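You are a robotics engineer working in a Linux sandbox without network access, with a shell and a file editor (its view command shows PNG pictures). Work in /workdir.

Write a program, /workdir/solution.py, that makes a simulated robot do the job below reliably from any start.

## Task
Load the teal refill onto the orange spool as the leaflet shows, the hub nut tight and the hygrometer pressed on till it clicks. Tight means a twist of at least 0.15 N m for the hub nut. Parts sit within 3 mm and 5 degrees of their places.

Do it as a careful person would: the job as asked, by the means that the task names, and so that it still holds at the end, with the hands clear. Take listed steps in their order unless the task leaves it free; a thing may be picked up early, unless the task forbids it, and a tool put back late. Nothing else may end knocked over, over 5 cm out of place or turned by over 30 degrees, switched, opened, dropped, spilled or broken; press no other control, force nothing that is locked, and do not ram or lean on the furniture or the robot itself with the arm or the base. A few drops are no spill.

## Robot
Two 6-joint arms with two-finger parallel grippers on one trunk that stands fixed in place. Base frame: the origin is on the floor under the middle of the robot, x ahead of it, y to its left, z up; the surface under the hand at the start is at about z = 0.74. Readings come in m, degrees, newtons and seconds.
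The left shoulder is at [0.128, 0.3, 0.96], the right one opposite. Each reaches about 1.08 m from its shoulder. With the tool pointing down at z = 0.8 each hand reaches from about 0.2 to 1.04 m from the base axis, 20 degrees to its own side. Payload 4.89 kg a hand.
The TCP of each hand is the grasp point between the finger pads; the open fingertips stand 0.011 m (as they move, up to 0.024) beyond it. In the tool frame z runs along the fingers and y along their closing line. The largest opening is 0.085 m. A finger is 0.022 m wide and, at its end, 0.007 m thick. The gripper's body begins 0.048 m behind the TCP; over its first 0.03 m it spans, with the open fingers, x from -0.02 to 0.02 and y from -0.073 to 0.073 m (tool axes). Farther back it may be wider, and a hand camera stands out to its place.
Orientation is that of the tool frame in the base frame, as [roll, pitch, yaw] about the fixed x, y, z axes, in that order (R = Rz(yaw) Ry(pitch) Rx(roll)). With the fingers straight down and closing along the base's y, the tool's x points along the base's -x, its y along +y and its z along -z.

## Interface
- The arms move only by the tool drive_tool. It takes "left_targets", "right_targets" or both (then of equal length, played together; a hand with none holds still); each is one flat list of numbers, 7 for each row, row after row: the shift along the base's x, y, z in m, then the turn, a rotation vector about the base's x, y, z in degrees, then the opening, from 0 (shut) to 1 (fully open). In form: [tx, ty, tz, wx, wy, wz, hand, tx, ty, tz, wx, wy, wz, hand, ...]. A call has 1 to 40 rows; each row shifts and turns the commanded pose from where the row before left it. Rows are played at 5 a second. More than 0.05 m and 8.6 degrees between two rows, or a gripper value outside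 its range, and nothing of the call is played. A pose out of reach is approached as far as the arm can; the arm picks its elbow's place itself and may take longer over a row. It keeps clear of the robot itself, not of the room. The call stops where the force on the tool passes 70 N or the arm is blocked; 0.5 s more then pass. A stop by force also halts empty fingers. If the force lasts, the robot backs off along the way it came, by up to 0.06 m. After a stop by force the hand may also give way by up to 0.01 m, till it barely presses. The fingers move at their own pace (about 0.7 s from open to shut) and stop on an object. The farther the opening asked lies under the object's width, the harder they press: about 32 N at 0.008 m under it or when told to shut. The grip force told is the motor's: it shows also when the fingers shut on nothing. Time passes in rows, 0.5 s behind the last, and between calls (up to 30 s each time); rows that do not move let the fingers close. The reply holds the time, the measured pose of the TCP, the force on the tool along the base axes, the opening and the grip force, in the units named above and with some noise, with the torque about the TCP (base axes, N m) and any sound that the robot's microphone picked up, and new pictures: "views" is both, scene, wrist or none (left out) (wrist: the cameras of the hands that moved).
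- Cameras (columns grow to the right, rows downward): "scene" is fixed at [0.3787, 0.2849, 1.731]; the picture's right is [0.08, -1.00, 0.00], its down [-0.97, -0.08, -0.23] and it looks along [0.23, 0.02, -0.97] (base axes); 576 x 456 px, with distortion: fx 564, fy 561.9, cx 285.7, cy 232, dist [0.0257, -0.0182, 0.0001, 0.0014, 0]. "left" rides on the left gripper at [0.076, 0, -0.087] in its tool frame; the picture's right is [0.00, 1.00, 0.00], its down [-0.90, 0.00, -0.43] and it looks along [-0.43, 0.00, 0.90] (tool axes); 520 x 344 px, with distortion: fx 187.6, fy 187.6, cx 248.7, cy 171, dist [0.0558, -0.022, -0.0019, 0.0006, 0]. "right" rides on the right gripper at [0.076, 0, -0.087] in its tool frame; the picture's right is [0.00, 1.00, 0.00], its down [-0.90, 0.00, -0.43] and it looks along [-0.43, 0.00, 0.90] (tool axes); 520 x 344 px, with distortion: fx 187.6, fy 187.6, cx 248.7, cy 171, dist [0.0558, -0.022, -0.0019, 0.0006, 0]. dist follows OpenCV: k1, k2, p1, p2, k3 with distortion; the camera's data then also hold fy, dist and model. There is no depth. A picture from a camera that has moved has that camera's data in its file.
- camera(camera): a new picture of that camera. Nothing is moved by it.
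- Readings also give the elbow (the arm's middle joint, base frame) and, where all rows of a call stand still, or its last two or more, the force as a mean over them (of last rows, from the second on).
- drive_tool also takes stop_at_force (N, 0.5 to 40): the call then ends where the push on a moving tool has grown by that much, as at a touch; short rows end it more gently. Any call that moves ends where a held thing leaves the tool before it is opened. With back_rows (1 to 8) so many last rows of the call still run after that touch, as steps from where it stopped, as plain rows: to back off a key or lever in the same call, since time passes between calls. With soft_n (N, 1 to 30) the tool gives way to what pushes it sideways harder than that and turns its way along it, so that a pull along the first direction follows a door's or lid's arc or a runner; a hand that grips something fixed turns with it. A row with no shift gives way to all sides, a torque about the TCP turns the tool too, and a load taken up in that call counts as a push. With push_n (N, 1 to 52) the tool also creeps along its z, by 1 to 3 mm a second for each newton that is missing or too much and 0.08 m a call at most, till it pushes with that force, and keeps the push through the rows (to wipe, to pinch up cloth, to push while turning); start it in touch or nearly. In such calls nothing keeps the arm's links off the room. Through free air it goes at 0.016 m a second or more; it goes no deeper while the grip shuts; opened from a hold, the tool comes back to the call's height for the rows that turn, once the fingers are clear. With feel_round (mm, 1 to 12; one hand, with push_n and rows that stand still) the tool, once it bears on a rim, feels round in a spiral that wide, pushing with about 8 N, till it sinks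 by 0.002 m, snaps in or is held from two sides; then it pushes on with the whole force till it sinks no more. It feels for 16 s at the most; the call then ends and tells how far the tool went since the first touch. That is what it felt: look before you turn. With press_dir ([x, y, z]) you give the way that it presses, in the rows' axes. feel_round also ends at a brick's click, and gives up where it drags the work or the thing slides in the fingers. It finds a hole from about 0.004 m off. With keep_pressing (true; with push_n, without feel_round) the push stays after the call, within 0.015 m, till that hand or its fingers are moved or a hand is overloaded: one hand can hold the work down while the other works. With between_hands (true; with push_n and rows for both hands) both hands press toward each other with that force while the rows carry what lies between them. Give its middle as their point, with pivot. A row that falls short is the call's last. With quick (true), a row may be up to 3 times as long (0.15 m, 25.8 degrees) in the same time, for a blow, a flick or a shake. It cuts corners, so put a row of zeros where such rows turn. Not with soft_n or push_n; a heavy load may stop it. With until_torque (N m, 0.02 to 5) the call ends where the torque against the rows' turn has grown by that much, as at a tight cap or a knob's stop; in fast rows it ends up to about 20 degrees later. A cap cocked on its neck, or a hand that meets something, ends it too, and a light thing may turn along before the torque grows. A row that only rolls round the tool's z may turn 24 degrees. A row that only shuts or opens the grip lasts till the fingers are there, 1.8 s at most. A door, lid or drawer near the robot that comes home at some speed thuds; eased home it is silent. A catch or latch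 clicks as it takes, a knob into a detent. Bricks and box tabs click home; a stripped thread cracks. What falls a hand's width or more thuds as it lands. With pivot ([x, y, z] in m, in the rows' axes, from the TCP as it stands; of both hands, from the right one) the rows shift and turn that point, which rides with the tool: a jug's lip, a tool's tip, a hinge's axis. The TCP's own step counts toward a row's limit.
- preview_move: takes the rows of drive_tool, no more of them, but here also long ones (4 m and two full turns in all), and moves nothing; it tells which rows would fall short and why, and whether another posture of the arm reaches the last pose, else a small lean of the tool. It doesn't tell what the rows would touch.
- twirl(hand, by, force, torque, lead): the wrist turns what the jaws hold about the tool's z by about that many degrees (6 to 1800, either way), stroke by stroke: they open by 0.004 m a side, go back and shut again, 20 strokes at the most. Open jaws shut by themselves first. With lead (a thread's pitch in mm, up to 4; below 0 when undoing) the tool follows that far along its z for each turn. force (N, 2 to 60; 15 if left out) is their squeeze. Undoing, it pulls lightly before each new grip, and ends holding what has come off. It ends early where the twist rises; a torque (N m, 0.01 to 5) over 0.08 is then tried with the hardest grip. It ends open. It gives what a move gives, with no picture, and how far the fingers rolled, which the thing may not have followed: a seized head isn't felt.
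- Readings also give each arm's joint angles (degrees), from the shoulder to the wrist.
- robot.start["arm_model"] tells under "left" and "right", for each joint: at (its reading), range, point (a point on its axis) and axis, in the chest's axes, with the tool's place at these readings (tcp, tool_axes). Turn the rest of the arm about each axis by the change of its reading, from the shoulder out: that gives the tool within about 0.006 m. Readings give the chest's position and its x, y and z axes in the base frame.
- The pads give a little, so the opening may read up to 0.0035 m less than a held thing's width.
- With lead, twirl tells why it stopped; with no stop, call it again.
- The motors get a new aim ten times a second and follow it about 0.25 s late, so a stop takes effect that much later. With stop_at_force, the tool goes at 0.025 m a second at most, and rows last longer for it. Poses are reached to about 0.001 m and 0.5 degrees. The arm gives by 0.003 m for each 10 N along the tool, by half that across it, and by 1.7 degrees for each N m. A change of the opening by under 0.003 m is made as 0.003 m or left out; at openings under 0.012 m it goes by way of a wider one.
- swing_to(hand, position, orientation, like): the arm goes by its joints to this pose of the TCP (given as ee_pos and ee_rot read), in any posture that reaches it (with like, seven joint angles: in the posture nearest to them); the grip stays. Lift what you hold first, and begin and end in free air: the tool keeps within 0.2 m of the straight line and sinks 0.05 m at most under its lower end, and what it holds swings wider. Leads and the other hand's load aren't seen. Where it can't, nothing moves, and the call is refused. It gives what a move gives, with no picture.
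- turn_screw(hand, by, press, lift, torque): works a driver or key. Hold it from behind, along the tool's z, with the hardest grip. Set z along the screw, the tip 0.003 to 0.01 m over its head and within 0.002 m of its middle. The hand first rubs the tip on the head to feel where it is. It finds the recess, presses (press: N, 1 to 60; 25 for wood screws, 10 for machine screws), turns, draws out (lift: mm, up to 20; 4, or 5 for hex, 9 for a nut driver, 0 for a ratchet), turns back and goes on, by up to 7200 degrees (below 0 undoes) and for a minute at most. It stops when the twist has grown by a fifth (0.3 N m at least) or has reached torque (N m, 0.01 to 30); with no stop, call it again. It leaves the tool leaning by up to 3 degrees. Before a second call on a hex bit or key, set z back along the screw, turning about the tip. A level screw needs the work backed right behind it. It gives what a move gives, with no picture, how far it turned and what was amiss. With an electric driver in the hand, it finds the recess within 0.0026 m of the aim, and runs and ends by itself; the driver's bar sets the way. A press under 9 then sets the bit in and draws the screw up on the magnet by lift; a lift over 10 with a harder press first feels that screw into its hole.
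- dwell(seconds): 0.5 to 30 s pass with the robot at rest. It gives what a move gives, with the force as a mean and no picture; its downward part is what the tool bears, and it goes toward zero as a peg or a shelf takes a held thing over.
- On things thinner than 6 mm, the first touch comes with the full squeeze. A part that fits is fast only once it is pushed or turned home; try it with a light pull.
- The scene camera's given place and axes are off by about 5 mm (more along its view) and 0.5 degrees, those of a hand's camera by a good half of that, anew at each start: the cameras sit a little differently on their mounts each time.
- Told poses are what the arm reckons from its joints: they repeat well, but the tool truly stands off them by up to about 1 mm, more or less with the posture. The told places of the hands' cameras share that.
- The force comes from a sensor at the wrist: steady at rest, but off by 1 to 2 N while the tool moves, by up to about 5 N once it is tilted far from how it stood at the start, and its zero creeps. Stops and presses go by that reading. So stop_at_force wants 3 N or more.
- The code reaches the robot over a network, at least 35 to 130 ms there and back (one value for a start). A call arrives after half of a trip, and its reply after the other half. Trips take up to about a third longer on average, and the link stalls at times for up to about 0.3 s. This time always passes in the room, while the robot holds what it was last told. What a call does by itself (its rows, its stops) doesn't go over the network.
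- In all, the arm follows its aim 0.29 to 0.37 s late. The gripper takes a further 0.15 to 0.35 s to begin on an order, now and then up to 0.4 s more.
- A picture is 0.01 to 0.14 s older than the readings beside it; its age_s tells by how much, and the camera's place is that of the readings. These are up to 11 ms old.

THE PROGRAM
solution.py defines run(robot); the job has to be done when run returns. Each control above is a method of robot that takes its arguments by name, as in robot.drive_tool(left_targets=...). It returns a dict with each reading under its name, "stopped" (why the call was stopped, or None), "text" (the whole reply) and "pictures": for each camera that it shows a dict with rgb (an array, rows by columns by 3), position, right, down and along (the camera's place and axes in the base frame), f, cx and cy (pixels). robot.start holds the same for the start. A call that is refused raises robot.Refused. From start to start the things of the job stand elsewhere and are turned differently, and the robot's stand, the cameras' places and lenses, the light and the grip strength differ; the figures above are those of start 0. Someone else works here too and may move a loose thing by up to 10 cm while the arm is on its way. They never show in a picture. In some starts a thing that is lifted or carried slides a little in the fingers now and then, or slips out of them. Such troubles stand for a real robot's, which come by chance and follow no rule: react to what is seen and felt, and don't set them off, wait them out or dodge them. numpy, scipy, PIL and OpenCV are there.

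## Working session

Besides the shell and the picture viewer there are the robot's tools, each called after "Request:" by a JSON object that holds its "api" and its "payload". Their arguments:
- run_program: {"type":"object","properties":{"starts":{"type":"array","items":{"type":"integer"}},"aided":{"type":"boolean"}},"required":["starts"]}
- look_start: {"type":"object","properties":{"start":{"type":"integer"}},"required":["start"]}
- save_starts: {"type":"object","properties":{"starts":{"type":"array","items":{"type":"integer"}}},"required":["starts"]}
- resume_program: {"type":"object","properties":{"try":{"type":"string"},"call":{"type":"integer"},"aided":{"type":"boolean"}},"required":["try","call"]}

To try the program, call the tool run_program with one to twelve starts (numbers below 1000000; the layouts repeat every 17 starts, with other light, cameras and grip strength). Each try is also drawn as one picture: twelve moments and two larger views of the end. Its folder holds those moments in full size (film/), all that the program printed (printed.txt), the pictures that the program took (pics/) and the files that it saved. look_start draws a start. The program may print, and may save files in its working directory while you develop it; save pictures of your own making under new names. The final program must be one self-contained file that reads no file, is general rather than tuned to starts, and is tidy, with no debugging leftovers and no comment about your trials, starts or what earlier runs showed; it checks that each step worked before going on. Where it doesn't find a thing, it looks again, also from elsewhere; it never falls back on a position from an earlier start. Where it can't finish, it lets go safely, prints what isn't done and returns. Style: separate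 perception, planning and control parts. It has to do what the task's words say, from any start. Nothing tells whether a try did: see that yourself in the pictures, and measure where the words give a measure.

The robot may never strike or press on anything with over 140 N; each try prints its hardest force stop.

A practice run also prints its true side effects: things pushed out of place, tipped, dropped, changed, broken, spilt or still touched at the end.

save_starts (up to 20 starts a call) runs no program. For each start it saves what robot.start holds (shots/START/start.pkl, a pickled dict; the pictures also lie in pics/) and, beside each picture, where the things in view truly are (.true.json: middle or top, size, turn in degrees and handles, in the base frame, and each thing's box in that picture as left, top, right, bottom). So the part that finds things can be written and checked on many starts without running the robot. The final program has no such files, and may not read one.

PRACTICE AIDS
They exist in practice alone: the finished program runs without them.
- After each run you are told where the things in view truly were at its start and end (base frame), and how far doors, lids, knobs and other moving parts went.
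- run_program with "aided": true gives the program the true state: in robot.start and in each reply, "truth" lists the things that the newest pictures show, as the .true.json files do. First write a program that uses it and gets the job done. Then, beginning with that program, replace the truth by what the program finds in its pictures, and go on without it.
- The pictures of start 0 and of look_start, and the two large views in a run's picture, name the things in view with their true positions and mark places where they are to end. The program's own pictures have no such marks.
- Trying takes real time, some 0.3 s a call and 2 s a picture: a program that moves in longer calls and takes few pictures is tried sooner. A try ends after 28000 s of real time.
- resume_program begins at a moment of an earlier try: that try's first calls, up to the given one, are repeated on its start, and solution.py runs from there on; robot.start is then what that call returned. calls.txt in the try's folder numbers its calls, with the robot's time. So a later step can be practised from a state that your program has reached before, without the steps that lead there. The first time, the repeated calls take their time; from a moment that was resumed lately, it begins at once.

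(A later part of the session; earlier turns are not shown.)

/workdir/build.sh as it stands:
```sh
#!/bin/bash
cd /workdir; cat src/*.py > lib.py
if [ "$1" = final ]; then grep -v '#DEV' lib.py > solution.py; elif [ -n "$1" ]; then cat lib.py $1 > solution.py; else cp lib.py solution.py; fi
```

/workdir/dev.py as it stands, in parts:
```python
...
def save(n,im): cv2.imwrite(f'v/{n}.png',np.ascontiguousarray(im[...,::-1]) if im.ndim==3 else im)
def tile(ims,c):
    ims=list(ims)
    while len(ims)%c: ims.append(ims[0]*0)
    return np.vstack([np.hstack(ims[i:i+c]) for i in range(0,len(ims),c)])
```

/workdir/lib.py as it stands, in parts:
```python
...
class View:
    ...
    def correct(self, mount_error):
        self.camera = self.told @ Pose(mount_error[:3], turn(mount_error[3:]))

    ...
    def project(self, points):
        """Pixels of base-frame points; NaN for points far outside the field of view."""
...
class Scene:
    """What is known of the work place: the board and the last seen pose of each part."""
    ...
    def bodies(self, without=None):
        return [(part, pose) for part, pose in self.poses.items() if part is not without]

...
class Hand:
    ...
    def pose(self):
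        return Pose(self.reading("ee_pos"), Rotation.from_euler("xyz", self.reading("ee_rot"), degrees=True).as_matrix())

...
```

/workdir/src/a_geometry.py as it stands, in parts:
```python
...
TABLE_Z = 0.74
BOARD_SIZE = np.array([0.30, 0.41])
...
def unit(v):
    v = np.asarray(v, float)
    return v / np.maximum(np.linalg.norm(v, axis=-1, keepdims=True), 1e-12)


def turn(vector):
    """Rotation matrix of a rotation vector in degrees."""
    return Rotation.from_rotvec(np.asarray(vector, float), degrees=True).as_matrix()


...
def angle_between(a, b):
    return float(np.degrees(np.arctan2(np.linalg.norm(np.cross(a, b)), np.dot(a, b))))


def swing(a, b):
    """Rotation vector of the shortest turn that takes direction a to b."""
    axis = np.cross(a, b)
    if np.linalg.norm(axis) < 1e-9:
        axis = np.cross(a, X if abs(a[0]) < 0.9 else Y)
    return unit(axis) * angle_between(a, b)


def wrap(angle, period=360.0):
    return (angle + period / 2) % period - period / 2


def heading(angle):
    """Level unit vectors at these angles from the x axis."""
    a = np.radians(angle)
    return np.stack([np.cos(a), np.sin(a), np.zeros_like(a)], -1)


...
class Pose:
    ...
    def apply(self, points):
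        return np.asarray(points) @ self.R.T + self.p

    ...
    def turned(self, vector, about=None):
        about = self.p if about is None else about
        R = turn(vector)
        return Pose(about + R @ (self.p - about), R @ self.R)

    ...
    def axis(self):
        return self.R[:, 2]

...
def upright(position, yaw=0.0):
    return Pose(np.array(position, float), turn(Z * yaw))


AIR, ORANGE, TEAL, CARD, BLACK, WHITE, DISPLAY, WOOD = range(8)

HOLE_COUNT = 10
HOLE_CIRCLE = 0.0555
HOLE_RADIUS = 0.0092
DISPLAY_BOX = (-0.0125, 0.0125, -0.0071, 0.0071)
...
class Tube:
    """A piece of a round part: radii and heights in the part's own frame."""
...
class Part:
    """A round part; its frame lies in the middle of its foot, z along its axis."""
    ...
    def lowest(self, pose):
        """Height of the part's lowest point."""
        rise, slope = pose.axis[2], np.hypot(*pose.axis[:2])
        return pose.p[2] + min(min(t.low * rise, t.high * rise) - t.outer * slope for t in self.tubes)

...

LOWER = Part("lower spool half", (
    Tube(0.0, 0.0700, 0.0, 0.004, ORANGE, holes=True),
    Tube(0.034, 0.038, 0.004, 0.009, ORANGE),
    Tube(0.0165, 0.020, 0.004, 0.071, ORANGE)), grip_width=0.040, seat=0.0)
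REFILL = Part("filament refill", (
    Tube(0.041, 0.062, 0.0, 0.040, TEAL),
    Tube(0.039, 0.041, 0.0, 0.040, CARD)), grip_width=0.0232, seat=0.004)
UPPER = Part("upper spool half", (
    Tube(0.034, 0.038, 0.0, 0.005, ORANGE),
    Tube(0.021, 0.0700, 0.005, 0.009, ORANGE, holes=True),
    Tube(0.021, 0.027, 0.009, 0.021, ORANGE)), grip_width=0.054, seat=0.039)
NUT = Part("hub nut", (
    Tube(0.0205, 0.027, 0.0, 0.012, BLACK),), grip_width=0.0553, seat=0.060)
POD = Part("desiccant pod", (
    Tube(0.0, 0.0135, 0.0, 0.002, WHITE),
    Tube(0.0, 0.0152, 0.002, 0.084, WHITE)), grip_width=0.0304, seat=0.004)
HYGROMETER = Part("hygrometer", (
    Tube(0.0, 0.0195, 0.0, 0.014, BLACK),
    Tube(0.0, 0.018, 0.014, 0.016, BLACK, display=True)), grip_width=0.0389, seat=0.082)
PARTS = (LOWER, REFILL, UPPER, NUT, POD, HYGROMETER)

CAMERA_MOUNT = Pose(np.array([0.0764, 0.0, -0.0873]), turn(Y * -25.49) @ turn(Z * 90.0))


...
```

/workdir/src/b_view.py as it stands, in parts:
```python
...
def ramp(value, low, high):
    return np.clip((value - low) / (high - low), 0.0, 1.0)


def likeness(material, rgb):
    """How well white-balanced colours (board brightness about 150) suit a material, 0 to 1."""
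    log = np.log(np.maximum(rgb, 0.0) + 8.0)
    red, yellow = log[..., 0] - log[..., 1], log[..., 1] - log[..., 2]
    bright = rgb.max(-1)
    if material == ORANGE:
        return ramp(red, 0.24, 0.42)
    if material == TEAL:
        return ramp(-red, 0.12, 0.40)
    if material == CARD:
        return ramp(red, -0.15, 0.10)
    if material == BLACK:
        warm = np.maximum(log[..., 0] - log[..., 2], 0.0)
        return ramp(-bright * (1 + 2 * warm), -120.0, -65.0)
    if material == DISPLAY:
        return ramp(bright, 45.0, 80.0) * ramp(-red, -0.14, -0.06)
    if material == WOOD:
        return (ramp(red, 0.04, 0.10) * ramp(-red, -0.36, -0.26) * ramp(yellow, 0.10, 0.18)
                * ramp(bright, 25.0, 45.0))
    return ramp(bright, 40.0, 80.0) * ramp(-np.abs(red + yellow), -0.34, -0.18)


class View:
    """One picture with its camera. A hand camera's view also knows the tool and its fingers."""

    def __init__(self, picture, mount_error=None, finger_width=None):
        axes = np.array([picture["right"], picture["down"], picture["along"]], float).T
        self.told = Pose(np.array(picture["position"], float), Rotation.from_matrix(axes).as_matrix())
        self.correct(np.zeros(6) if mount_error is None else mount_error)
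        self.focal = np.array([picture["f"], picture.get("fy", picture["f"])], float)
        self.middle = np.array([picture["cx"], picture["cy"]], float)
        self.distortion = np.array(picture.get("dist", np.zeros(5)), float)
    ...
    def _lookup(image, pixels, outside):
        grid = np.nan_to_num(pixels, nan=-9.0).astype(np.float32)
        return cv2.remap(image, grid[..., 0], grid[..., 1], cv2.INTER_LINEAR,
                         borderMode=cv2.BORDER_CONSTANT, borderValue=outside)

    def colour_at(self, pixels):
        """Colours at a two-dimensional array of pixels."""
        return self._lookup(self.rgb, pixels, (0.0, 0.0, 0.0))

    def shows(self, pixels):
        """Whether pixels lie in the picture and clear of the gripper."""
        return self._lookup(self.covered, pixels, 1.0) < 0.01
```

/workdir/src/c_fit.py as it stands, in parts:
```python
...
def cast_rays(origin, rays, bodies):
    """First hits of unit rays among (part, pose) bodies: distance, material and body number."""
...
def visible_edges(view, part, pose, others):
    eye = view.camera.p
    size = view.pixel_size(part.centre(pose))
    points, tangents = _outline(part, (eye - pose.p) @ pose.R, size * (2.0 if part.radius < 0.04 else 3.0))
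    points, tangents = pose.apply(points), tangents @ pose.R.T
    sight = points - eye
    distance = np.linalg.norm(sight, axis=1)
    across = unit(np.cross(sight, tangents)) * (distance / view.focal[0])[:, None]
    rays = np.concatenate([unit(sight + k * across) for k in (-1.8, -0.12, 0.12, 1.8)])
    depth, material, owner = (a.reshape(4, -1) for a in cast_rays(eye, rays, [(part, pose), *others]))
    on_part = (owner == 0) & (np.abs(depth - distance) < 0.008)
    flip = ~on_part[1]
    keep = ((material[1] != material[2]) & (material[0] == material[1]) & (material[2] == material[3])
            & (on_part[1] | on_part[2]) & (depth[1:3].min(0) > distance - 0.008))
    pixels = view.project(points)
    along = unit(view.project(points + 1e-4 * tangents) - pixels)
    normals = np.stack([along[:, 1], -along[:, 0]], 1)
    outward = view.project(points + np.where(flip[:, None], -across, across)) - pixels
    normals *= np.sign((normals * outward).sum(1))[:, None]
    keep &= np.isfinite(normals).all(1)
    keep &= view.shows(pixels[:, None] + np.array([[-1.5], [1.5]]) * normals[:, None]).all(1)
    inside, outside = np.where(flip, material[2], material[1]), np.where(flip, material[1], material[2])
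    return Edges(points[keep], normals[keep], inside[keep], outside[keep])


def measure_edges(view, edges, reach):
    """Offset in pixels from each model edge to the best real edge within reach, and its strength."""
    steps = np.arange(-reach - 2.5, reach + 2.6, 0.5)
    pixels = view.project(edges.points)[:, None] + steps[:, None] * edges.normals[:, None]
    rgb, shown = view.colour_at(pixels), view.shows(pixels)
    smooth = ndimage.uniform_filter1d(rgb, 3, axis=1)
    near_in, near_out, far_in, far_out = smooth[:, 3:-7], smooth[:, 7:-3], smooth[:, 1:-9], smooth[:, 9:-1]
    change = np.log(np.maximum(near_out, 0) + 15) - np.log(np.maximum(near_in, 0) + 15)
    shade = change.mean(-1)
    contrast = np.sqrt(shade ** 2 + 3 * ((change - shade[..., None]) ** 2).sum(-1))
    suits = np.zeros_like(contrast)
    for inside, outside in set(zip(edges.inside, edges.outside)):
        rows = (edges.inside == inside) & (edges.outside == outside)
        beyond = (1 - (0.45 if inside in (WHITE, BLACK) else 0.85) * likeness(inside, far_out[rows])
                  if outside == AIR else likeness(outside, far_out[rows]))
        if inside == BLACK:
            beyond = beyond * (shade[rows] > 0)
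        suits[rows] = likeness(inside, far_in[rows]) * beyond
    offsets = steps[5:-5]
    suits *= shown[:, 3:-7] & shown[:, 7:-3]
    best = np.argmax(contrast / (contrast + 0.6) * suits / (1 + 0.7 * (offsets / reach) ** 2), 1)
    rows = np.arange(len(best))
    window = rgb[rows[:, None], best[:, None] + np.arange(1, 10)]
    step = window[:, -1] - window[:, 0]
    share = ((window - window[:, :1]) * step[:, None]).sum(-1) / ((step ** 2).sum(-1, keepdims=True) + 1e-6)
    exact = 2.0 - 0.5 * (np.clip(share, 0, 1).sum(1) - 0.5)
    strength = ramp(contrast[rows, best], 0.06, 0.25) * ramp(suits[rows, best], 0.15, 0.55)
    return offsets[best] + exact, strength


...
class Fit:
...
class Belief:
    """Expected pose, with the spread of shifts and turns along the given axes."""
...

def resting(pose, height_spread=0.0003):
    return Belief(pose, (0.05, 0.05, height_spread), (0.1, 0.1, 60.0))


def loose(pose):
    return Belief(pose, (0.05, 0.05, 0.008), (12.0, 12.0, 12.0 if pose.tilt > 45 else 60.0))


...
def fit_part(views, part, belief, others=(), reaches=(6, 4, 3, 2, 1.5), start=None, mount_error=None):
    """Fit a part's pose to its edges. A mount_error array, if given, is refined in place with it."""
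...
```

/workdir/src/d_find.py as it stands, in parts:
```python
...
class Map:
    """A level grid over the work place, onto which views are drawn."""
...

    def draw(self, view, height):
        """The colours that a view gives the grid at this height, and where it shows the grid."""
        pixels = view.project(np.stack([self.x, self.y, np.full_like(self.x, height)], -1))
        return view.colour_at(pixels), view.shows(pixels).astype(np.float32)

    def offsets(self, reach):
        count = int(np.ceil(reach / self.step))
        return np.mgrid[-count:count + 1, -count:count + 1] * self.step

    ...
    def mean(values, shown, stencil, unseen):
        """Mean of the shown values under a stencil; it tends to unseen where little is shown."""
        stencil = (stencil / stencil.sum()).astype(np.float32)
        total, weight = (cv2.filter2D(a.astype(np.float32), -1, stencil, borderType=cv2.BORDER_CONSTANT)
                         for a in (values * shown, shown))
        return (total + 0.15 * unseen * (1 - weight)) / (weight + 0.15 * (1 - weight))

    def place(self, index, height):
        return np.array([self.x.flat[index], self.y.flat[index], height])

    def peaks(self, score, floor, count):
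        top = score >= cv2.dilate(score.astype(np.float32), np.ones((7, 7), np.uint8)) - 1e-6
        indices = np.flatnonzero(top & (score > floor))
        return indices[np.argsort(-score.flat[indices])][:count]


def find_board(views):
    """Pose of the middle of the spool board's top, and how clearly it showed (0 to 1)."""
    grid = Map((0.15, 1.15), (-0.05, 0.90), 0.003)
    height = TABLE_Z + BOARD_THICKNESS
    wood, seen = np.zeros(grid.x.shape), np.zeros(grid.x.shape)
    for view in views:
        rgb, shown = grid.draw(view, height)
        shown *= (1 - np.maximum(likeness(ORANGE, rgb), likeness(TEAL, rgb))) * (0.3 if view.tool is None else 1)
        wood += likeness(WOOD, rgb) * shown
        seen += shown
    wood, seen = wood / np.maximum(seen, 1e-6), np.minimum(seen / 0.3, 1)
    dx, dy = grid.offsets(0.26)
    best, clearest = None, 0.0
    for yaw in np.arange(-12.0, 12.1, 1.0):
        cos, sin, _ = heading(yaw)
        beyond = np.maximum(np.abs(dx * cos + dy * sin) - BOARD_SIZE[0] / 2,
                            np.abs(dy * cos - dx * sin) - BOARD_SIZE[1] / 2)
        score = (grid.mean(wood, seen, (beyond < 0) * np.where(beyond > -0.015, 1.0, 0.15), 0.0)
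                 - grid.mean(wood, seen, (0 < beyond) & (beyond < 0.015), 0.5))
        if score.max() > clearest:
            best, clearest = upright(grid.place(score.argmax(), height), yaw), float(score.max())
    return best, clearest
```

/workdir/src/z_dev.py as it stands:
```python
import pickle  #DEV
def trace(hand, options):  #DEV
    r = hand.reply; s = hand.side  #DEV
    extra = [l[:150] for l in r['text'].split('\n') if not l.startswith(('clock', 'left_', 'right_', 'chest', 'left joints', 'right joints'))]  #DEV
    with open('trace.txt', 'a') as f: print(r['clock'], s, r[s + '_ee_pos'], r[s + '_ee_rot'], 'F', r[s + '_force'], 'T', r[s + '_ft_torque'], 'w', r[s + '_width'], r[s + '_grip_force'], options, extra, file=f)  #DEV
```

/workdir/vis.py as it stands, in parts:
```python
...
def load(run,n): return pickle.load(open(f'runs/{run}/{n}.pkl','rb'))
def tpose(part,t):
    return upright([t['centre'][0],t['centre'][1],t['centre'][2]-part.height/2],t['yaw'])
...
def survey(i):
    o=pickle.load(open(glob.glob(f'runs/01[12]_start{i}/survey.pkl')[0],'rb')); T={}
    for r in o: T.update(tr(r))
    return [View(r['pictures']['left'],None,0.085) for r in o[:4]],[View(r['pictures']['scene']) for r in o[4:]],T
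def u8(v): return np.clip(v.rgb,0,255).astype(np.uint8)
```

```bash
cd /workdir && python3 - <<'E'
s=open('src/a_geometry.py').read()
i=s.index('LOWER = Part('); j=s.index('PARTS = (')
s=s[:i]+'''LOWER = Part("lower spool half", (
    Tube(0.0, 0.0699, 0.0, 0.004, ORANGE, holes=True),
    Tube(0.034, 0.038, 0.004, 0.009, ORANGE),
    Tube(0.0165, 0.0198, 0.004, 0.071, ORANGE)), grip_width=0.040, seat=0.0)
REFILL = Part("filament refill", (
    Tube(0.0424, 0.0617, 0.001, 0.0397, TEAL),
    Tube(0.0398, 0.0424, 0.0, 0.0397, CARD)), grip_width=0.0232, seat=0.004)
UPPER = Part("upper spool half", (
    Tube(0.034, 0.038, 0.0, 0.006, ORANGE),
    Tube(0.0205, 0.0700, 0.006, 0.0087, ORANGE, holes=True),
    Tube(0.0205, 0.027, 0.0087, 0.021, ORANGE)), grip_width=0.054, seat=0.039)
NUT = Part("hub nut", (
    Tube(0.0202, 0.0277, 0.001, 0.0108, BLACK),
    Tube(0.0225, 0.0255, 0.0, 0.012, BLACK)), grip_width=0.0553, seat=0.060)
POD = Part("desiccant pod", (
    Tube(0.0, 0.0140, 0.0, 0.002, WHITE),
    Tube(0.0, 0.0153, 0.002, 0.011, WHITE),
    Tube(0.0, 0.0153, 0.011, 0.066, SLOTS),
    Tube(0.0, 0.0153, 0.066, 0.084, WHITE)), grip_width=0.0304, seat=0.004)
HYGROMETER = Part("hygrometer", (
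    Tube(0.0, 0.0194, 0.0003, 0.0142, BLACK),
    Tube(0.0, 0.0184, 0.0142, 0.0157, BLACK, display=True)), grip_width=0.0389, seat=0.082)
'''+s[j:]
s=s.replace('AIR, ORANGE, TEAL, CARD, BLACK, WHITE, DISPLAY, WOOD = range(8)','AIR, ORANGE, TEAL, CARD, BLACK, WHITE, SLOTS, DISPLAY, WOOD = range(9)')
s=s.replace('HOLE_CIRCLE = 0.0555','HOLE_CIRCLE = 0.0552').replace('HOLE_RADIUS = 0.0092','HOLE_RADIUS = 0.0093')
open('src/a_geometry.py','w').write(s)

s=open('src/b_view.py').read()
s=s.replace('''        return ramp(red, 0.24, 0.42)
''','''        glaring = ramp(red - 0.5 * yellow, 0.06, 0.14) * ramp(bright, 150.0, 185.0)
        return np.maximum(ramp(red, 0.24, 0.42), glaring) * ramp(yellow, -0.05, 0.10)
''')
s=s.replace('''class View:
''','''def plausibility(material, rgb):
    """As likeness, but allowing for the grey glare on black parts."""
    suits = likeness(material, rgb)
    return np.maximum(suits, 0.55 * likeness(WHITE, rgb)) if material == BLACK else suits


class View:
''')
s=s.replace('''    def shows(self, pixels):''','''    @functools.cached_property
    def _slots(self):
        """Where thin orange marks alternate with white, as on the pod."""
        rgb = cv2.GaussianBlur(self.rgb, (0, 0), 0.6)
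        warmth = (rgb[..., 0] - rgb[..., 2]) / (rgb[..., 0] + rgb[..., 2] + 16)
        window = np.ones((9, 9), np.uint8)
        marks = cv2.morphologyEx(np.maximum(warmth, 0), cv2.MORPH_TOPHAT, window) * (rgb[..., 1] > rgb[..., 2])
        gaps = cv2.morphologyEx(warmth, cv2.MORPH_BLACKHAT, window) * (warmth < 0.25)
        lit = rgb.max(-1) > 45
        marks, gaps = (cv2.GaussianBlur(np.minimum(a, 0.2) * lit, (0, 0), 2.5) for a in (marks, gaps))
        return ramp(np.sqrt(marks * gaps), 0.018, 0.05).astype(np.float32)

    def material_at(self, material, pixels, judge=likeness):
        return self._lookup(self._slots, pixels, 0.0) if material == SLOTS else judge(material, self.colour_at(pixels))

    def shows(self, pixels):''')
open('src/b_view.py','w').write(s)

s=open('src/c_fit.py').read()
s=s.replace('''    on_part = (owner == 0)''','''    material[material == SLOTS] = WHITE
    on_part = (owner == 0)''')
s=s.replace('''            beyond = beyond * (shade[rows] > 0)
        suits[rows] = likeness(inside, far_in[rows]) * beyond''','''            beyond = beyond * ((shade[rows] > 0) | (change[rows, :, 0] - change[rows, :, 2] > 0.15))
        suits[rows] = plausibility(inside, far_in[rows]) * beyond''')
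s=s.replace('''        if outside == AIR else likeness(outside, far_out[rows]))''','''        if outside == AIR else plausibility(outside, far_out[rows]))''')
open('src/c_fit.py','w').write(s)
E
./build.sh; cat > t7.py <<'E'
from vis import *
ims=[]
for i in (17,19,27,29):
    w,s,T=survey(i)
    for v in w[1:]:
        a=u8(v).copy(); a[...,1]=np.maximum(a[...,1]*0.6,v._slots*255); a[...,0]=a[...,0]*.6; a[...,2]=a[...,2]*.6; ims.append(a[::-1,::-1])
save('a',tile(ims,3))
E
python3 t7.py
```

```text
(no output)
```

View /workdir/v/a.png

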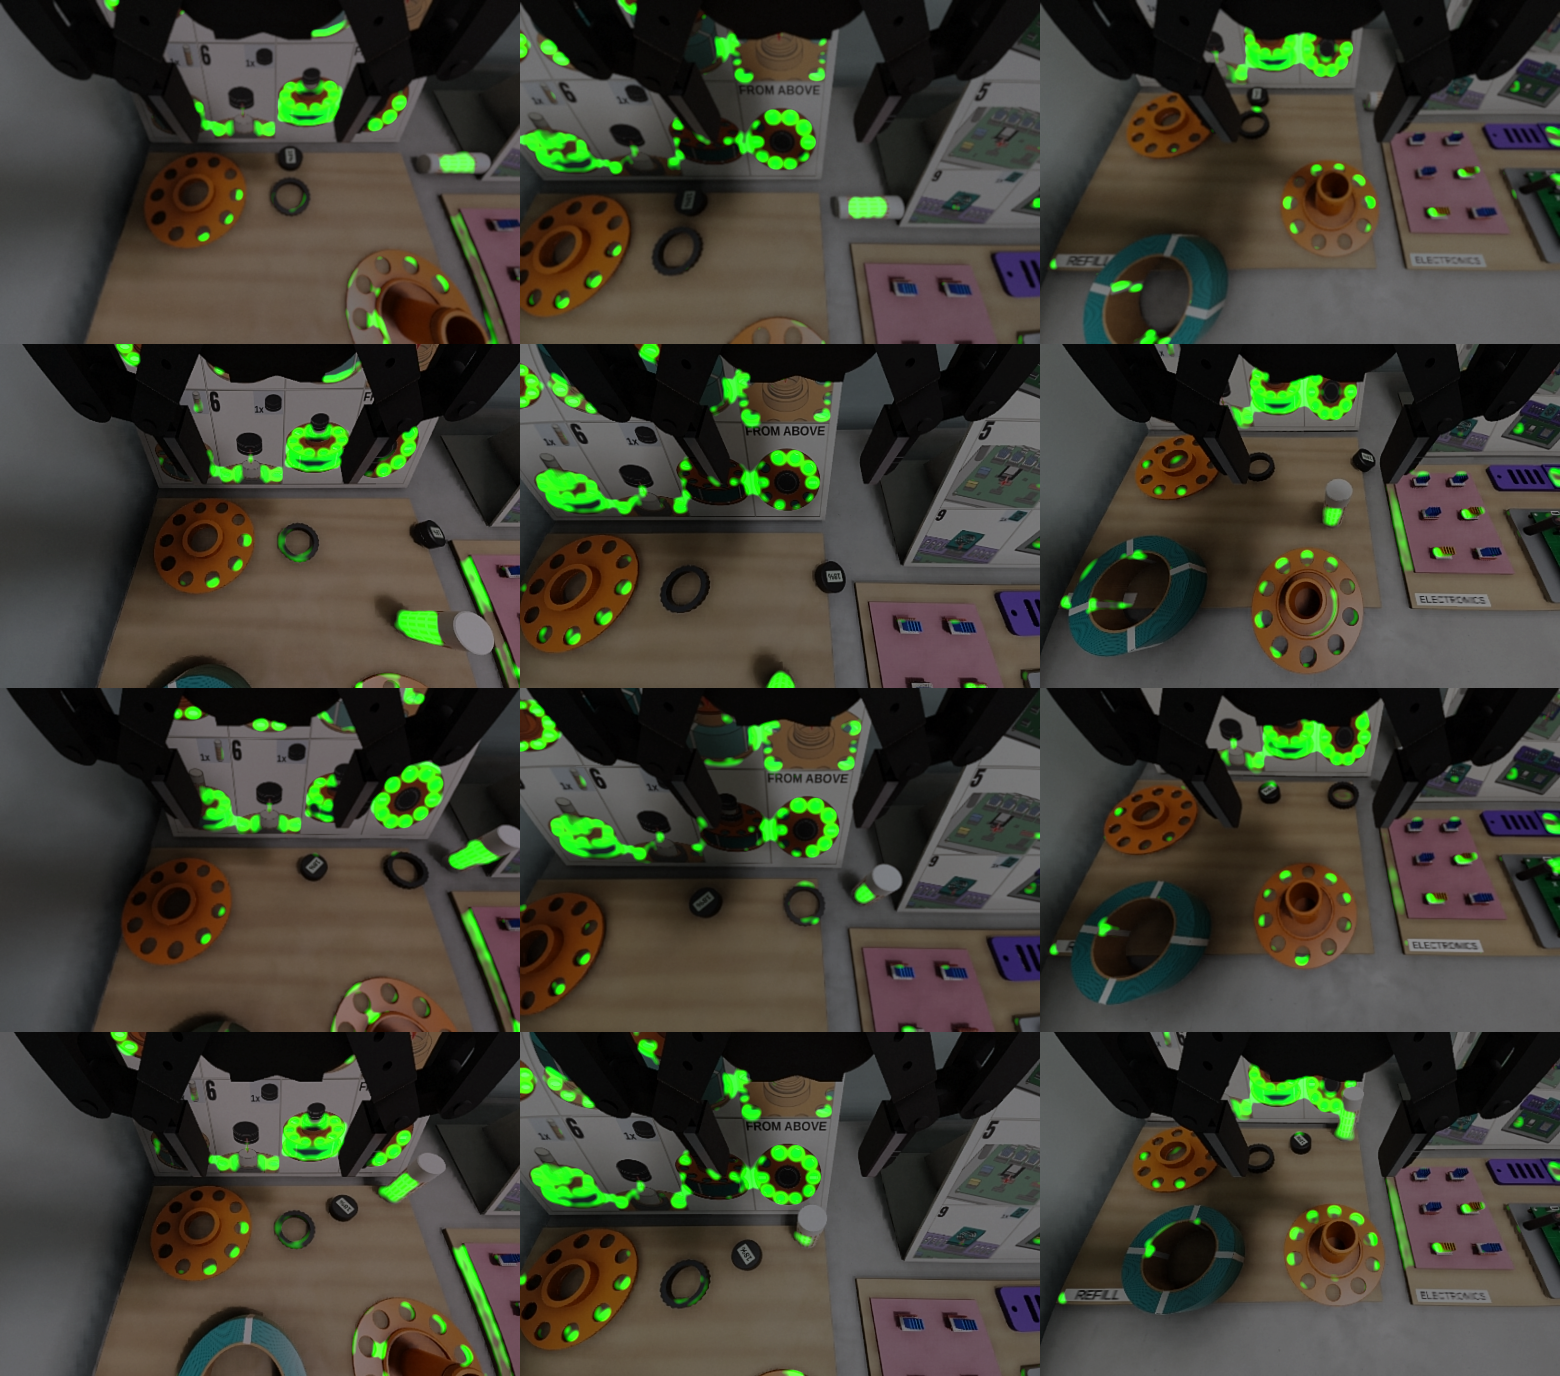

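```bash
cd /workdir && python3 - <<'E'
s=open('src/d_find.py').read()
s=s.replace('''    def draw(self, view, height):
        """The colours that a view gives the grid at this height, and where it shows the grid."""
        pixels = view.project(np.stack([self.x, self.y, np.full_like(self.x, height)], -1))
        return view.colour_at(pixels), view.shows(pixels).astype(np.float32)
''','''    def pixels(self, view, height):
        return view.project(np.stack([self.x, self.y, np.full_like(self.x, height)], -1))

    def draw(self, views, material, height):
        """How much the views show a material at this height, and where they show anything."""
        found, seen = np.zeros(self.x.shape), np.zeros(self.x.shape)
        for view in views:
            pixels = self.pixels(view, height)
            shown = view.shows(pixels)
            found += view.material_at(material, pixels) * shown
            seen += shown
        return found / np.maximum(seen, 1), np.minimum(seen, 1)
''')
s=s.replace('''        rgb, shown = grid.draw(view, height)
        shown *= (1 - np.maximum(likeness(ORANGE, rgb), likeness(TEAL, rgb))) * (0.3 if view.tool is None else 1)
''','''        pixels = grid.pixels(view, height)
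        rgb = view.colour_at(pixels)
        uncovered = 1 - np.maximum(likeness(ORANGE, rgb), likeness(TEAL, rgb))
        shown = view.shows(pixels) * uncovered * (0.3 if view.tool is None else 1)
''')
s+='''# Level rings by which an upright part is spotted: material, height, inner and outer radius.
SIGNS = {
    LOWER: ((ORANGE, 0.004, 0.0, 0.068),),
    REFILL: ((TEAL, 0.039, 0.043, 0.061),),
    UPPER: ((ORANGE, 0.008, 0.022, 0.068),),
    NUT: ((BLACK, 0.008, 0.019, 0.028),),
    POD: ((SLOTS, 0.020, 0.0, 0.012), (SLOTS, 0.045, 0.0, 0.012), (WHITE, 0.083, 0.0, 0.013)),
    HYGROMETER: ((BLACK, 0.014, 0.011, 0.019), (DISPLAY, 0.015, 0.0, 0.008)),
}
RECOGNISED = 0.30


def lying_pod(centre, bearing):
    """The pod on its side, with its cap toward bearing."""
    return Pose(centre - heading(bearing) * POD.height / 2, turn(Z * bearing) @ turn(Y * 90))


def spot(views, part, grid, level, allowed, count):
    """Likely poses of a part that rests at this level, the likeliest first."""
    dx, dy = grid.offsets(max(part.radius, part.height / 2) + 0.016)

    def contrast(drawn, inside):
        gap = ndimage.distance_transform_edt(~inside) * grid.step
        around = grid.mean(*drawn, (0.004 < gap) & (gap < 0.013), 0.3)
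        return np.maximum(grid.mean(*drawn, inside, 0.0) - 0.6 * around, 0.0)

    radius = np.hypot(dx, dy)
    scores = [contrast(grid.draw(views, material, level + height), (inner <= radius) & (radius <= outer))
              for material, height, inner, outer in SIGNS[part]]
    score = np.prod(scores, 0) ** (1 / len(scores)) * allowed
    poses = [upright(grid.place(index, level)) for index in grid.peaks(score, 0.15, count)]
    if part is POD:
        slots, white = (grid.draw(views, material, level + 0.02) for material in (SLOTS, WHITE))
        white = white[0] * (1 - slots[0]), white[1]
        bearings, scores = np.arange(0, 360, 15), []
        for cos, sin, _ in heading(bearings):
            along, within = dx * cos + dy * sin + POD.height / 2, np.abs(dy * cos - dx * sin) < 0.012
            band, cap = (within & (tube.low < along) & (along < tube.high) for tube in POD.tubes[2:])
            scores.append(np.sqrt(contrast(slots, band) * contrast(white, cap)) * allowed)
        poses += [lying_pod(grid.place(index, level + POD.radius), bearings[np.argmax(scores, 0).flat[index]])
                  for index in grid.peaks(np.max(scores, 0), 0.15, count)]
    return poses


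def agreement(views, part, pose, others):
    """How well the colours inside a part's outline suit it (0 to 1), by its worst material too."""
    centre, size = part.centre(pose), np.hypot(part.radius, part.height / 2)
    samples = []
    for view in views:
        sheet = np.mgrid[-1:1:31j, -1:1:31j].reshape(2, -1).T * size
        points = centre + sheet @ turn(swing(Z, centre - view.camera.p))[:, :2].T
        _, material, owner = cast_rays(view.camera.p, unit(points - view.camera.p), [(part, pose), *others])
        pixels = view.project(points)[None]
        seen = (owner == 0) & view.shows(pixels)[0]
        samples += [(stuff, view.material_at(stuff, pixels[:, seen & (material == stuff)], plausibility)[0])
                    for stuff in set(material[seen])]
    by_material = [np.concatenate([v for s, v in samples if s == stuff]) for stuff in {s for s, _ in samples}]
    means = [values.mean() for values in by_material if len(values) >= 15]
    return float(np.sqrt(np.mean(means) * min(means))) if means else 0.0


def turned_to_pattern(views, part, pose):
    """The pose turned about its axis so that holes, straps or display lie where the views show them."""
    if part in (NUT, POD):
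        return pose
    material, radii, height, repeats = {
        REFILL: (TEAL, (0.047, 0.052, 0.057), REFILL.height, 4),
        HYGROMETER: (BLACK, (0.009, 0.010, 0.011), HYGROMETER.height, 2),
    }.get(part, (ORANGE, (0.051, 0.055, 0.059), SIGNS[part][0][1], HOLE_COUNT))
    angles = np.arange(360.0)
    ring = pose.apply(np.array(radii)[:, None, None] * heading(angles) + Z * height)
    gaps, seen = np.zeros(360 // repeats), np.full(360 // repeats, 1e-6)
    for view in views:
        pixels = view.project(ring)
        shown = view.shows(pixels)
        gaps += ((1 - view.material_at(material, pixels)) * shown).reshape(-1, len(gaps)).sum(0)
        seen += shown.reshape(-1, len(gaps)).sum(0)
    profile = np.maximum(gaps / seen - np.median(gaps / seen), 0.0) ** 2
    phase = np.angle(profile @ np.exp(1j * np.radians(repeats * angles[:len(gaps)])), deg=True) / repeats
    return pose.turned(pose.axis * phase)


def scored_fit(views, part, belief, others, start=None, reaches=(6, 4, 3, 2, 1.5)):
    """A fit whose quality also counts the colours within the outline."""
    start = turned_to_pattern(views, part, belief.pose if start is None else start)
    rough = fit_part(views, part, belief, others, reaches[:2], start)
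    start = turned_to_pattern(views, part, rough.pose)
    fit = fit_part(views, part, belief, others, reaches[2:], start)
    evidence = min(1.0, fit.count / 40)
    return Fit(fit.pose, evidence * fit.quality * agreement(views, part, fit.pose, others) ** 0.7, fit.count)


def on_ground(scene, part, pose):
    """The pose made level and set on the board or the table."""
    centre = part.centre(pose)
    ground = float(scene.ground(centre))
    if part is POD and pose.tilt > 45:
        bearing = np.degrees(np.arctan2(pose.axis[1], pose.axis[0]))
        return lying_pod(np.array([centre[0], centre[1], ground + POD.radius]), bearing)
    return upright([centre[0], centre[1], ground], pose.yaw)


def examine(views, part, guess, scene, thorough=True):
    """The best fit near a guess: resting level if that suits the pictures, else aslant."""
    others = scene.bodies(part)
    level = on_ground(scene, part, guess)
    best = scored_fit(views, part, resting(level), others)
    if not thorough:
        return best
    starts = [best.pose if best.quality > RECOGNISED else guess, guess]
    if best.quality < 0.6:
        centre = part.centre(guess)
        slant = np.degrees(np.arcsin(min(0.45, 0.012 / part.radius)))
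        starts += [guess.turned(slant * way, centre) for way in heading(np.arange(0, 360, 60))]
    aslant = max((scored_fit(views, part, loose(start), others) for start in starts), key=lambda fit: fit.quality)
    sunk = TABLE_Z - part.lowest(aslant.pose) > 0.005
    differs = (angle_between(aslant.pose.axis, level.axis) > 2.5
               or abs(part.centre(aslant.pose)[2] - part.centre(level)[2]) > 0.004)
    return aslant if differs and not sunk and aslant.quality > best.quality + 0.05 else best


def find_part(views, part, scene, near=None, levels=(0.0,)):
    """The best fit of a part anywhere on or around the board, or within 0.16 m of near."""
    middle, reach = (scene.board.p, 0.42) if near is None else (near, 0.24)
    grid = Map(middle[0] + np.array([-reach, reach]), middle[1] + np.array([-reach, reach]), 0.003)
    points = np.stack([grid.x, grid.y, np.full_like(grid.x, TABLE_Z)], -1)
    allowed = (((points - scene.board.p) @ scene.board.R[:, 0] < BOARD_SIZE[0] / 2 + 0.08) & (grid.y < scene.wall + 0.02)
               & (np.hypot(grid.x - middle[0], grid.y - middle[1]) < reach - (0.0 if near is None else 0.08)))
    guesses = [pose for level in levels for pose in spot(views, part, grid, scene.board.p[2] + level, allowed, 3)]
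    ranked = sorted(guesses, key=lambda guess: -examine(views, part, guess, scene, thorough=False).quality)
    fits = [examine(views, part, guess, scene) for guess in ranked[:2]]
    trace_fits(part, fits)  #DEV
    return max(fits, key=lambda fit: fit.quality, default=None)


'''
open('src/d_find.py','w').write(s)
s=open('src/c_fit.py').read()
s=s.replace('''def resting(pose, height_spread=0.0003):
    return Belief(pose, (0.05, 0.05, height_spread), (0.1, 0.1, 60.0))
''','''def resting(pose, height_spread=0.0003):
    return Belief(pose, (0.05, 0.05, height_spread), (0.1, 0.1, 500.0))
''').replace('(12.0, 12.0, 12.0 if pose.tilt > 45 else 60.0))','(12.0, 12.0, 500.0))')
open('src/c_fit.py','w').write(s)
E
cat >> src/z_dev.py <<'E'
LAST=[]  #DEV
def trace_fits(part, fits): LAST[:] = fits  #DEV
E
./build.sh; cat > t10.py <<'E'
from vis import *
import time,sys,lib
M=pickle.load(open('v/mounts.pkl','rb'))
for i in map(int,sys.argv[1:]):
    w,s,T=survey(i)
    for v in w: v.correct(M[i])
    t=time.time(); b,c=find_board(w+s[:1]); sc=Scene(b); out=f"{i} board {np.round((b.p-T['spool board']['centre'])[:2]*1000)} {b.yaw-T['spool board']['yaw']-90:.0f} {c:.2f}|"
    for p in PARTS:
        f=find_part(w,p,sc)
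        if f is None: out+=f' {p.name[:3]} NONE |'; continue
        sc.poses[p]=f.pose; e=(p.centre(f.pose)-T[p.name]['centre'])*1000
        oth=max([g.quality for g in lib.LAST if np.linalg.norm(p.centre(g.pose)-p.centre(f.pose))>0.03],default=0)
        dy=wrap(f.pose.yaw-T[p.name]['yaw'],{LOWER:36,UPPER:36,REFILL:90,HYGROMETER:180}.get(p,1e-3))
        out+=f" {p.name[:3]} {f.quality:.2f}/{oth:.2f} {np.linalg.norm(e):.1f}"+(f" y{dy:.0f}" if abs(dy)>1.5 else '')+(f" t{f.pose.tilt:.0f}/{T[p.name]['tilt']}" if f.pose.tilt>1 or T[p.name]['tilt'] else '')+(f" ax{np.round(f.pose.axis,1)}" if f.pose.tilt>60 else '')+' |'
    print(out,round(time.time()-t),flush=True)
E
export OMP_NUM_THREADS=1; (python3 t10.py 17 18 19 20 21 22 23 24 25 > v/o1 2>&1 & python3 t10.py 26 27 28 29 30 31 32 33 > v/o2 2>&1; wait); cat v/o1 v/o2
```

```text
17 board [1. 0.] 0 0.70| low 0.82/0.67 297.0 | fil 0.59/0.04 0.9 y10 t5/6 | upp 0.84/0.56 0.6 y-6 | hub 0.74/0.17 0.1 | des 0.45/0.23 0.9 t90/90 ax[ 0. -1. -0.] | hyg 0.78/0.19 0.2 | 34
18 board [0. 0.] 1 0.72| low 0.75/0.74 275.7 t1/0 | fil 0.61/0.03 0.3 y42 | upp 0.88/0.62 0.5 | hub 0.77/0.03 0.1 | des 0.29/0.24 125.7 t18/0 | hyg 0.79/0.19 0.4 | 31
19 board [0. 0.] 0 0.72| low 0.72/0.68 312.4 y16 t1/0 | fil 0.62/0.05 0.3 y5 | upp 0.83/0.58 0.6 | hub 0.81/0.24 0.1 | des 0.29/0.26 312.5 t90/0 ax[ 0. -1. -0.] | hyg 0.84/0.26 0.4 y-2 t27/27 | 32
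20 board [1. 1.] 0 0.63| low 0.82/0.82 0.5 | fil 0.59/0.05 0.4 y-27 | upp 0.95/0.81 340.9 y15 t1/0 | hub 0.76/0.14 0.5 | des 0.29/0.29 0.4 | hyg 0.78/0.28 0.2 | 29
21 board [-1.  1.] 0 0.63| low 0.80/0.74 295.7 y-11 | fil 0.56/0.02 0.5 y-36 | upp 0.88/0.66 0.6 | hub 0.72/0.19 0.2 | des 0.27/0.23 225.7 t90/0 ax[ 0. -1. -0.] | hyg 0.80/0.14 0.2 | 32
22 board [0. 1.] 0 0.69| low 0.80/0.79 275.5 | fil 0.51/0.13 0.7 y26 | upp 0.87/0.69 0.6 | hub 0.77/0.16 0.3 | des 0.26/0.17 235.9 t90/0 ax[-0. -1.  0.] | hyg 0.72/0.22 0.5 | 29
23 board [ 0. -1.] 0 0.68| low 0.80/0.79 0.7 | fil 0.45/0.06 0.6 y14 | upp 0.89/0.84 0.7 | hub 0.71/0.18 0.6 | des 0.36/0.19 0.8 | hyg 0.87/0.16 0.2 | 30
24 board [-1. -1.] 0 0.70| low 0.81/0.77 274.9 | fil 0.60/0.03 0.3 y11 | upp 0.92/0.67 0.5 | hub 0.81/0.14 0.3 | des 0.22/0.22 0.8 | hyg 0.82/0.20 0.3 | 31
25 board [0. 0.] 1 0.70| low 0.78/0.78 0.4 | fil 0.61/0.15 0.6 y30 | upp 0.88/0.85 0.7 | hub 0.84/0.23 0.5 | des 0.54/0.24 0.5 t89/88 ax[ 0. -1.  0.] | hyg 0.81/0.21 0.3 | 30
26 board [ 0. -2.] 0 0.68| low 0.82/0.81 279.6 y-6 | fil 0.52/0.02 0.9 y-8 | upp 0.89/0.69 0.6 | hub 0.77/0.19 0.6 | des 0.29/0.25 280.6 t78/0 ax[-0.1 -1.   0.2] | hyg 0.85/0.28 0.4 | 35
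27 board [1. 1.] 0 0.73| low 0.82/0.79 298.6 y12 | fil 0.60/0.03 0.3 y-27 | upp 0.91/0.69 0.5 | hub 0.82/0.23 0.1 | des 0.41/0.24 0.3 | hyg 0.84/0.24 0.2 | 31
28 board [0. 1.] 0 0.69| low 0.83/0.81 0.5 | fil 0.56/0.01 0.3 y-33 | upp 0.90/0.90 0.5 | hub 0.82/0.15 0.2 | des 0.36/0.17 0.3 | hyg 0.87/0.26 0.1 | 31
29 board [1. 1.] 0 0.64| low 0.74/0.66 303.9 y-14 t1/0 | fil 0.59/0.02 0.5 y-11 | upp 0.81/0.57 0.6 | hub 0.78/0.23 0.4 | des 0.41/0.21 0.1 | hyg 0.86/0.18 0.3 | 31
30 board [-1.  1.] 0 0.67| low 0.82/0.76 272.4 y16 | fil 0.57/0.04 0.3 y-3 | upp 0.88/0.67 0.6 | hub 0.81/0.23 0.2 | des 0.29/0.29 0.9 | hyg 0.83/0.32 0.2 | 30
31 board [-1.  1.] 0 0.64| low 0.79/0.66 327.7 y-7 t1/6 | fil 0.64/0.05 0.4 y-8 | upp 0.90/0.61 0.7 | hub 0.69/0.28 0.5 | des 0.28/0.28 243.1 t90/0 ax[ 0. -1.  0.] | hyg 0.76/0.25 0.5 | 30
32 board [-2.  0.] 0 0.68| low 0.78/0.72 288.9 y-4 | fil 0.61/0.05 0.4 y8 | upp 0.95/0.64 0.5 | hub 0.72/0.29 0.2 | des 0.19/0.13 228.5 t90/0 ax[-1.   0.1  0. ] | hyg 0.72/0.17 0.1 | 34
33 board [-2.  0.] 0 0.64| low 0.79/0.75 275.7 t1/0 | fil 0.60/0.04 0.3 | upp 0.84/0.63 0.8 | hub 0.81/0.29 0.1 | des 0.23/0.20 315.5 t78/0 ax[-0.1 -1.   0.2] | hyg 0.82/0.15 0.1 | 30
```

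```bash
cd /workdir && cat > t11.py <<'E'
from vis import *
M=pickle.load(open('v/mounts.pkl','rb'))
ims=[]
for i in (18,19,22,24,32,33):
    w,s,T=survey(i)
    for v in w: v.correct(M[i])
    P={p:tpose(p,T[p.name]) for p in PARTS}; oth=[(p,P[p]) for p in PARTS if p is not POD]
    f=fit_part(w,POD,resting(P[POD]),oth,reaches=(2,1.5))
    print(i,round(f.quality,2),f.count,round(agreement(w,POD,f.pose,oth),2),[(round(fit_part([v],POD,resting(P[POD]),oth,reaches=(1.5,)).quality,2),round(agreement([v],POD,f.pose,oth),2)) for v in w])
    for v in w:
        if np.isfinite(v.project(POD.centre(f.pose))).all(): ims.append(draw(v,POD,f.pose,oth,size=300))
    a=[]
    for v in w:
        px=v.project(P[LOWER].apply(0.009*heading(np.arange(0,360,30.))+Z*0.071))[None]; q=v.project(P[LOWER].apply(0.045*heading(np.arange(0,360,30.))+Z*0.004))[None]
        if v.shows(px).all(): a.append((np.round(v.colour_at(px)[0].mean(0)).tolist(),np.round(v.colour_at(q)[0].mean(0)).tolist()))
    print('   hub',a)
save('a',tile(ims,6))
E
python3 t11.py
```

```text
18 0.29 271 0.83 [(0.11, 0.8), (0.02, 0.79), (0.5, 0.81), (0.25, 0.87)]
   hub [([32.0, 4.0, 0.0], [167.0, 102.0, 56.0]), ([28.0, 6.0, 0.0], [148.0, 91.0, 50.0])]
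19 0.27 314 0.77 [(0.24, 0.71), (0.22, 0.77), (0.03, 0.96), (0.4, 0.74)]
   hub [([34.0, 5.0, 1.0], [173.0, 120.0, 94.0]), ([66.0, 37.0, 25.0], [187.0, 128.0, 85.0])]
22 0.37 231 0.43 [(0.0, 0.0), (0.3, 0.58), (0.71, 0.1), (0.28, 0.32)]
   hub [([30.0, 5.0, 1.0], [170.0, 97.0, 51.0]), ([51.0, 16.0, 3.0], [166.0, 97.0, 49.0])]
24 0.36 324 0.5 [(0.47, 0.5), (0.25, 0.24), (0.34, 0.71), (0.41, 0.41)]
   hub [([30.0, 6.0, 1.0], [166.0, 95.0, 51.0]), ([63.0, 19.0, 3.0], [166.0, 93.0, 46.0])]
32 0.31 256 0.53 [(0.09, 0.27), (0.28, 0.68), (0.54, 0.37), (0.26, 0.35)]
   hub [([32.0, 6.0, 1.0], [181.0, 121.0, 84.0]), ([70.0, 28.0, 11.0], [183.0, 119.0, 72.0])]
33 0.33 244 0.63 [(0.21, 0.67), (0.29, 0.71), (0.55, 0.34), (0.31, 0.48)]
   hub [([34.0, 7.0, 1.0], [169.0, 101.0, 49.0]), ([36.0, 6.0, 0.0], [125.0, 85.0, 65.0]), ([36.0, 9.0, 1.0], [156.0, 94.0, 48.0])]
```

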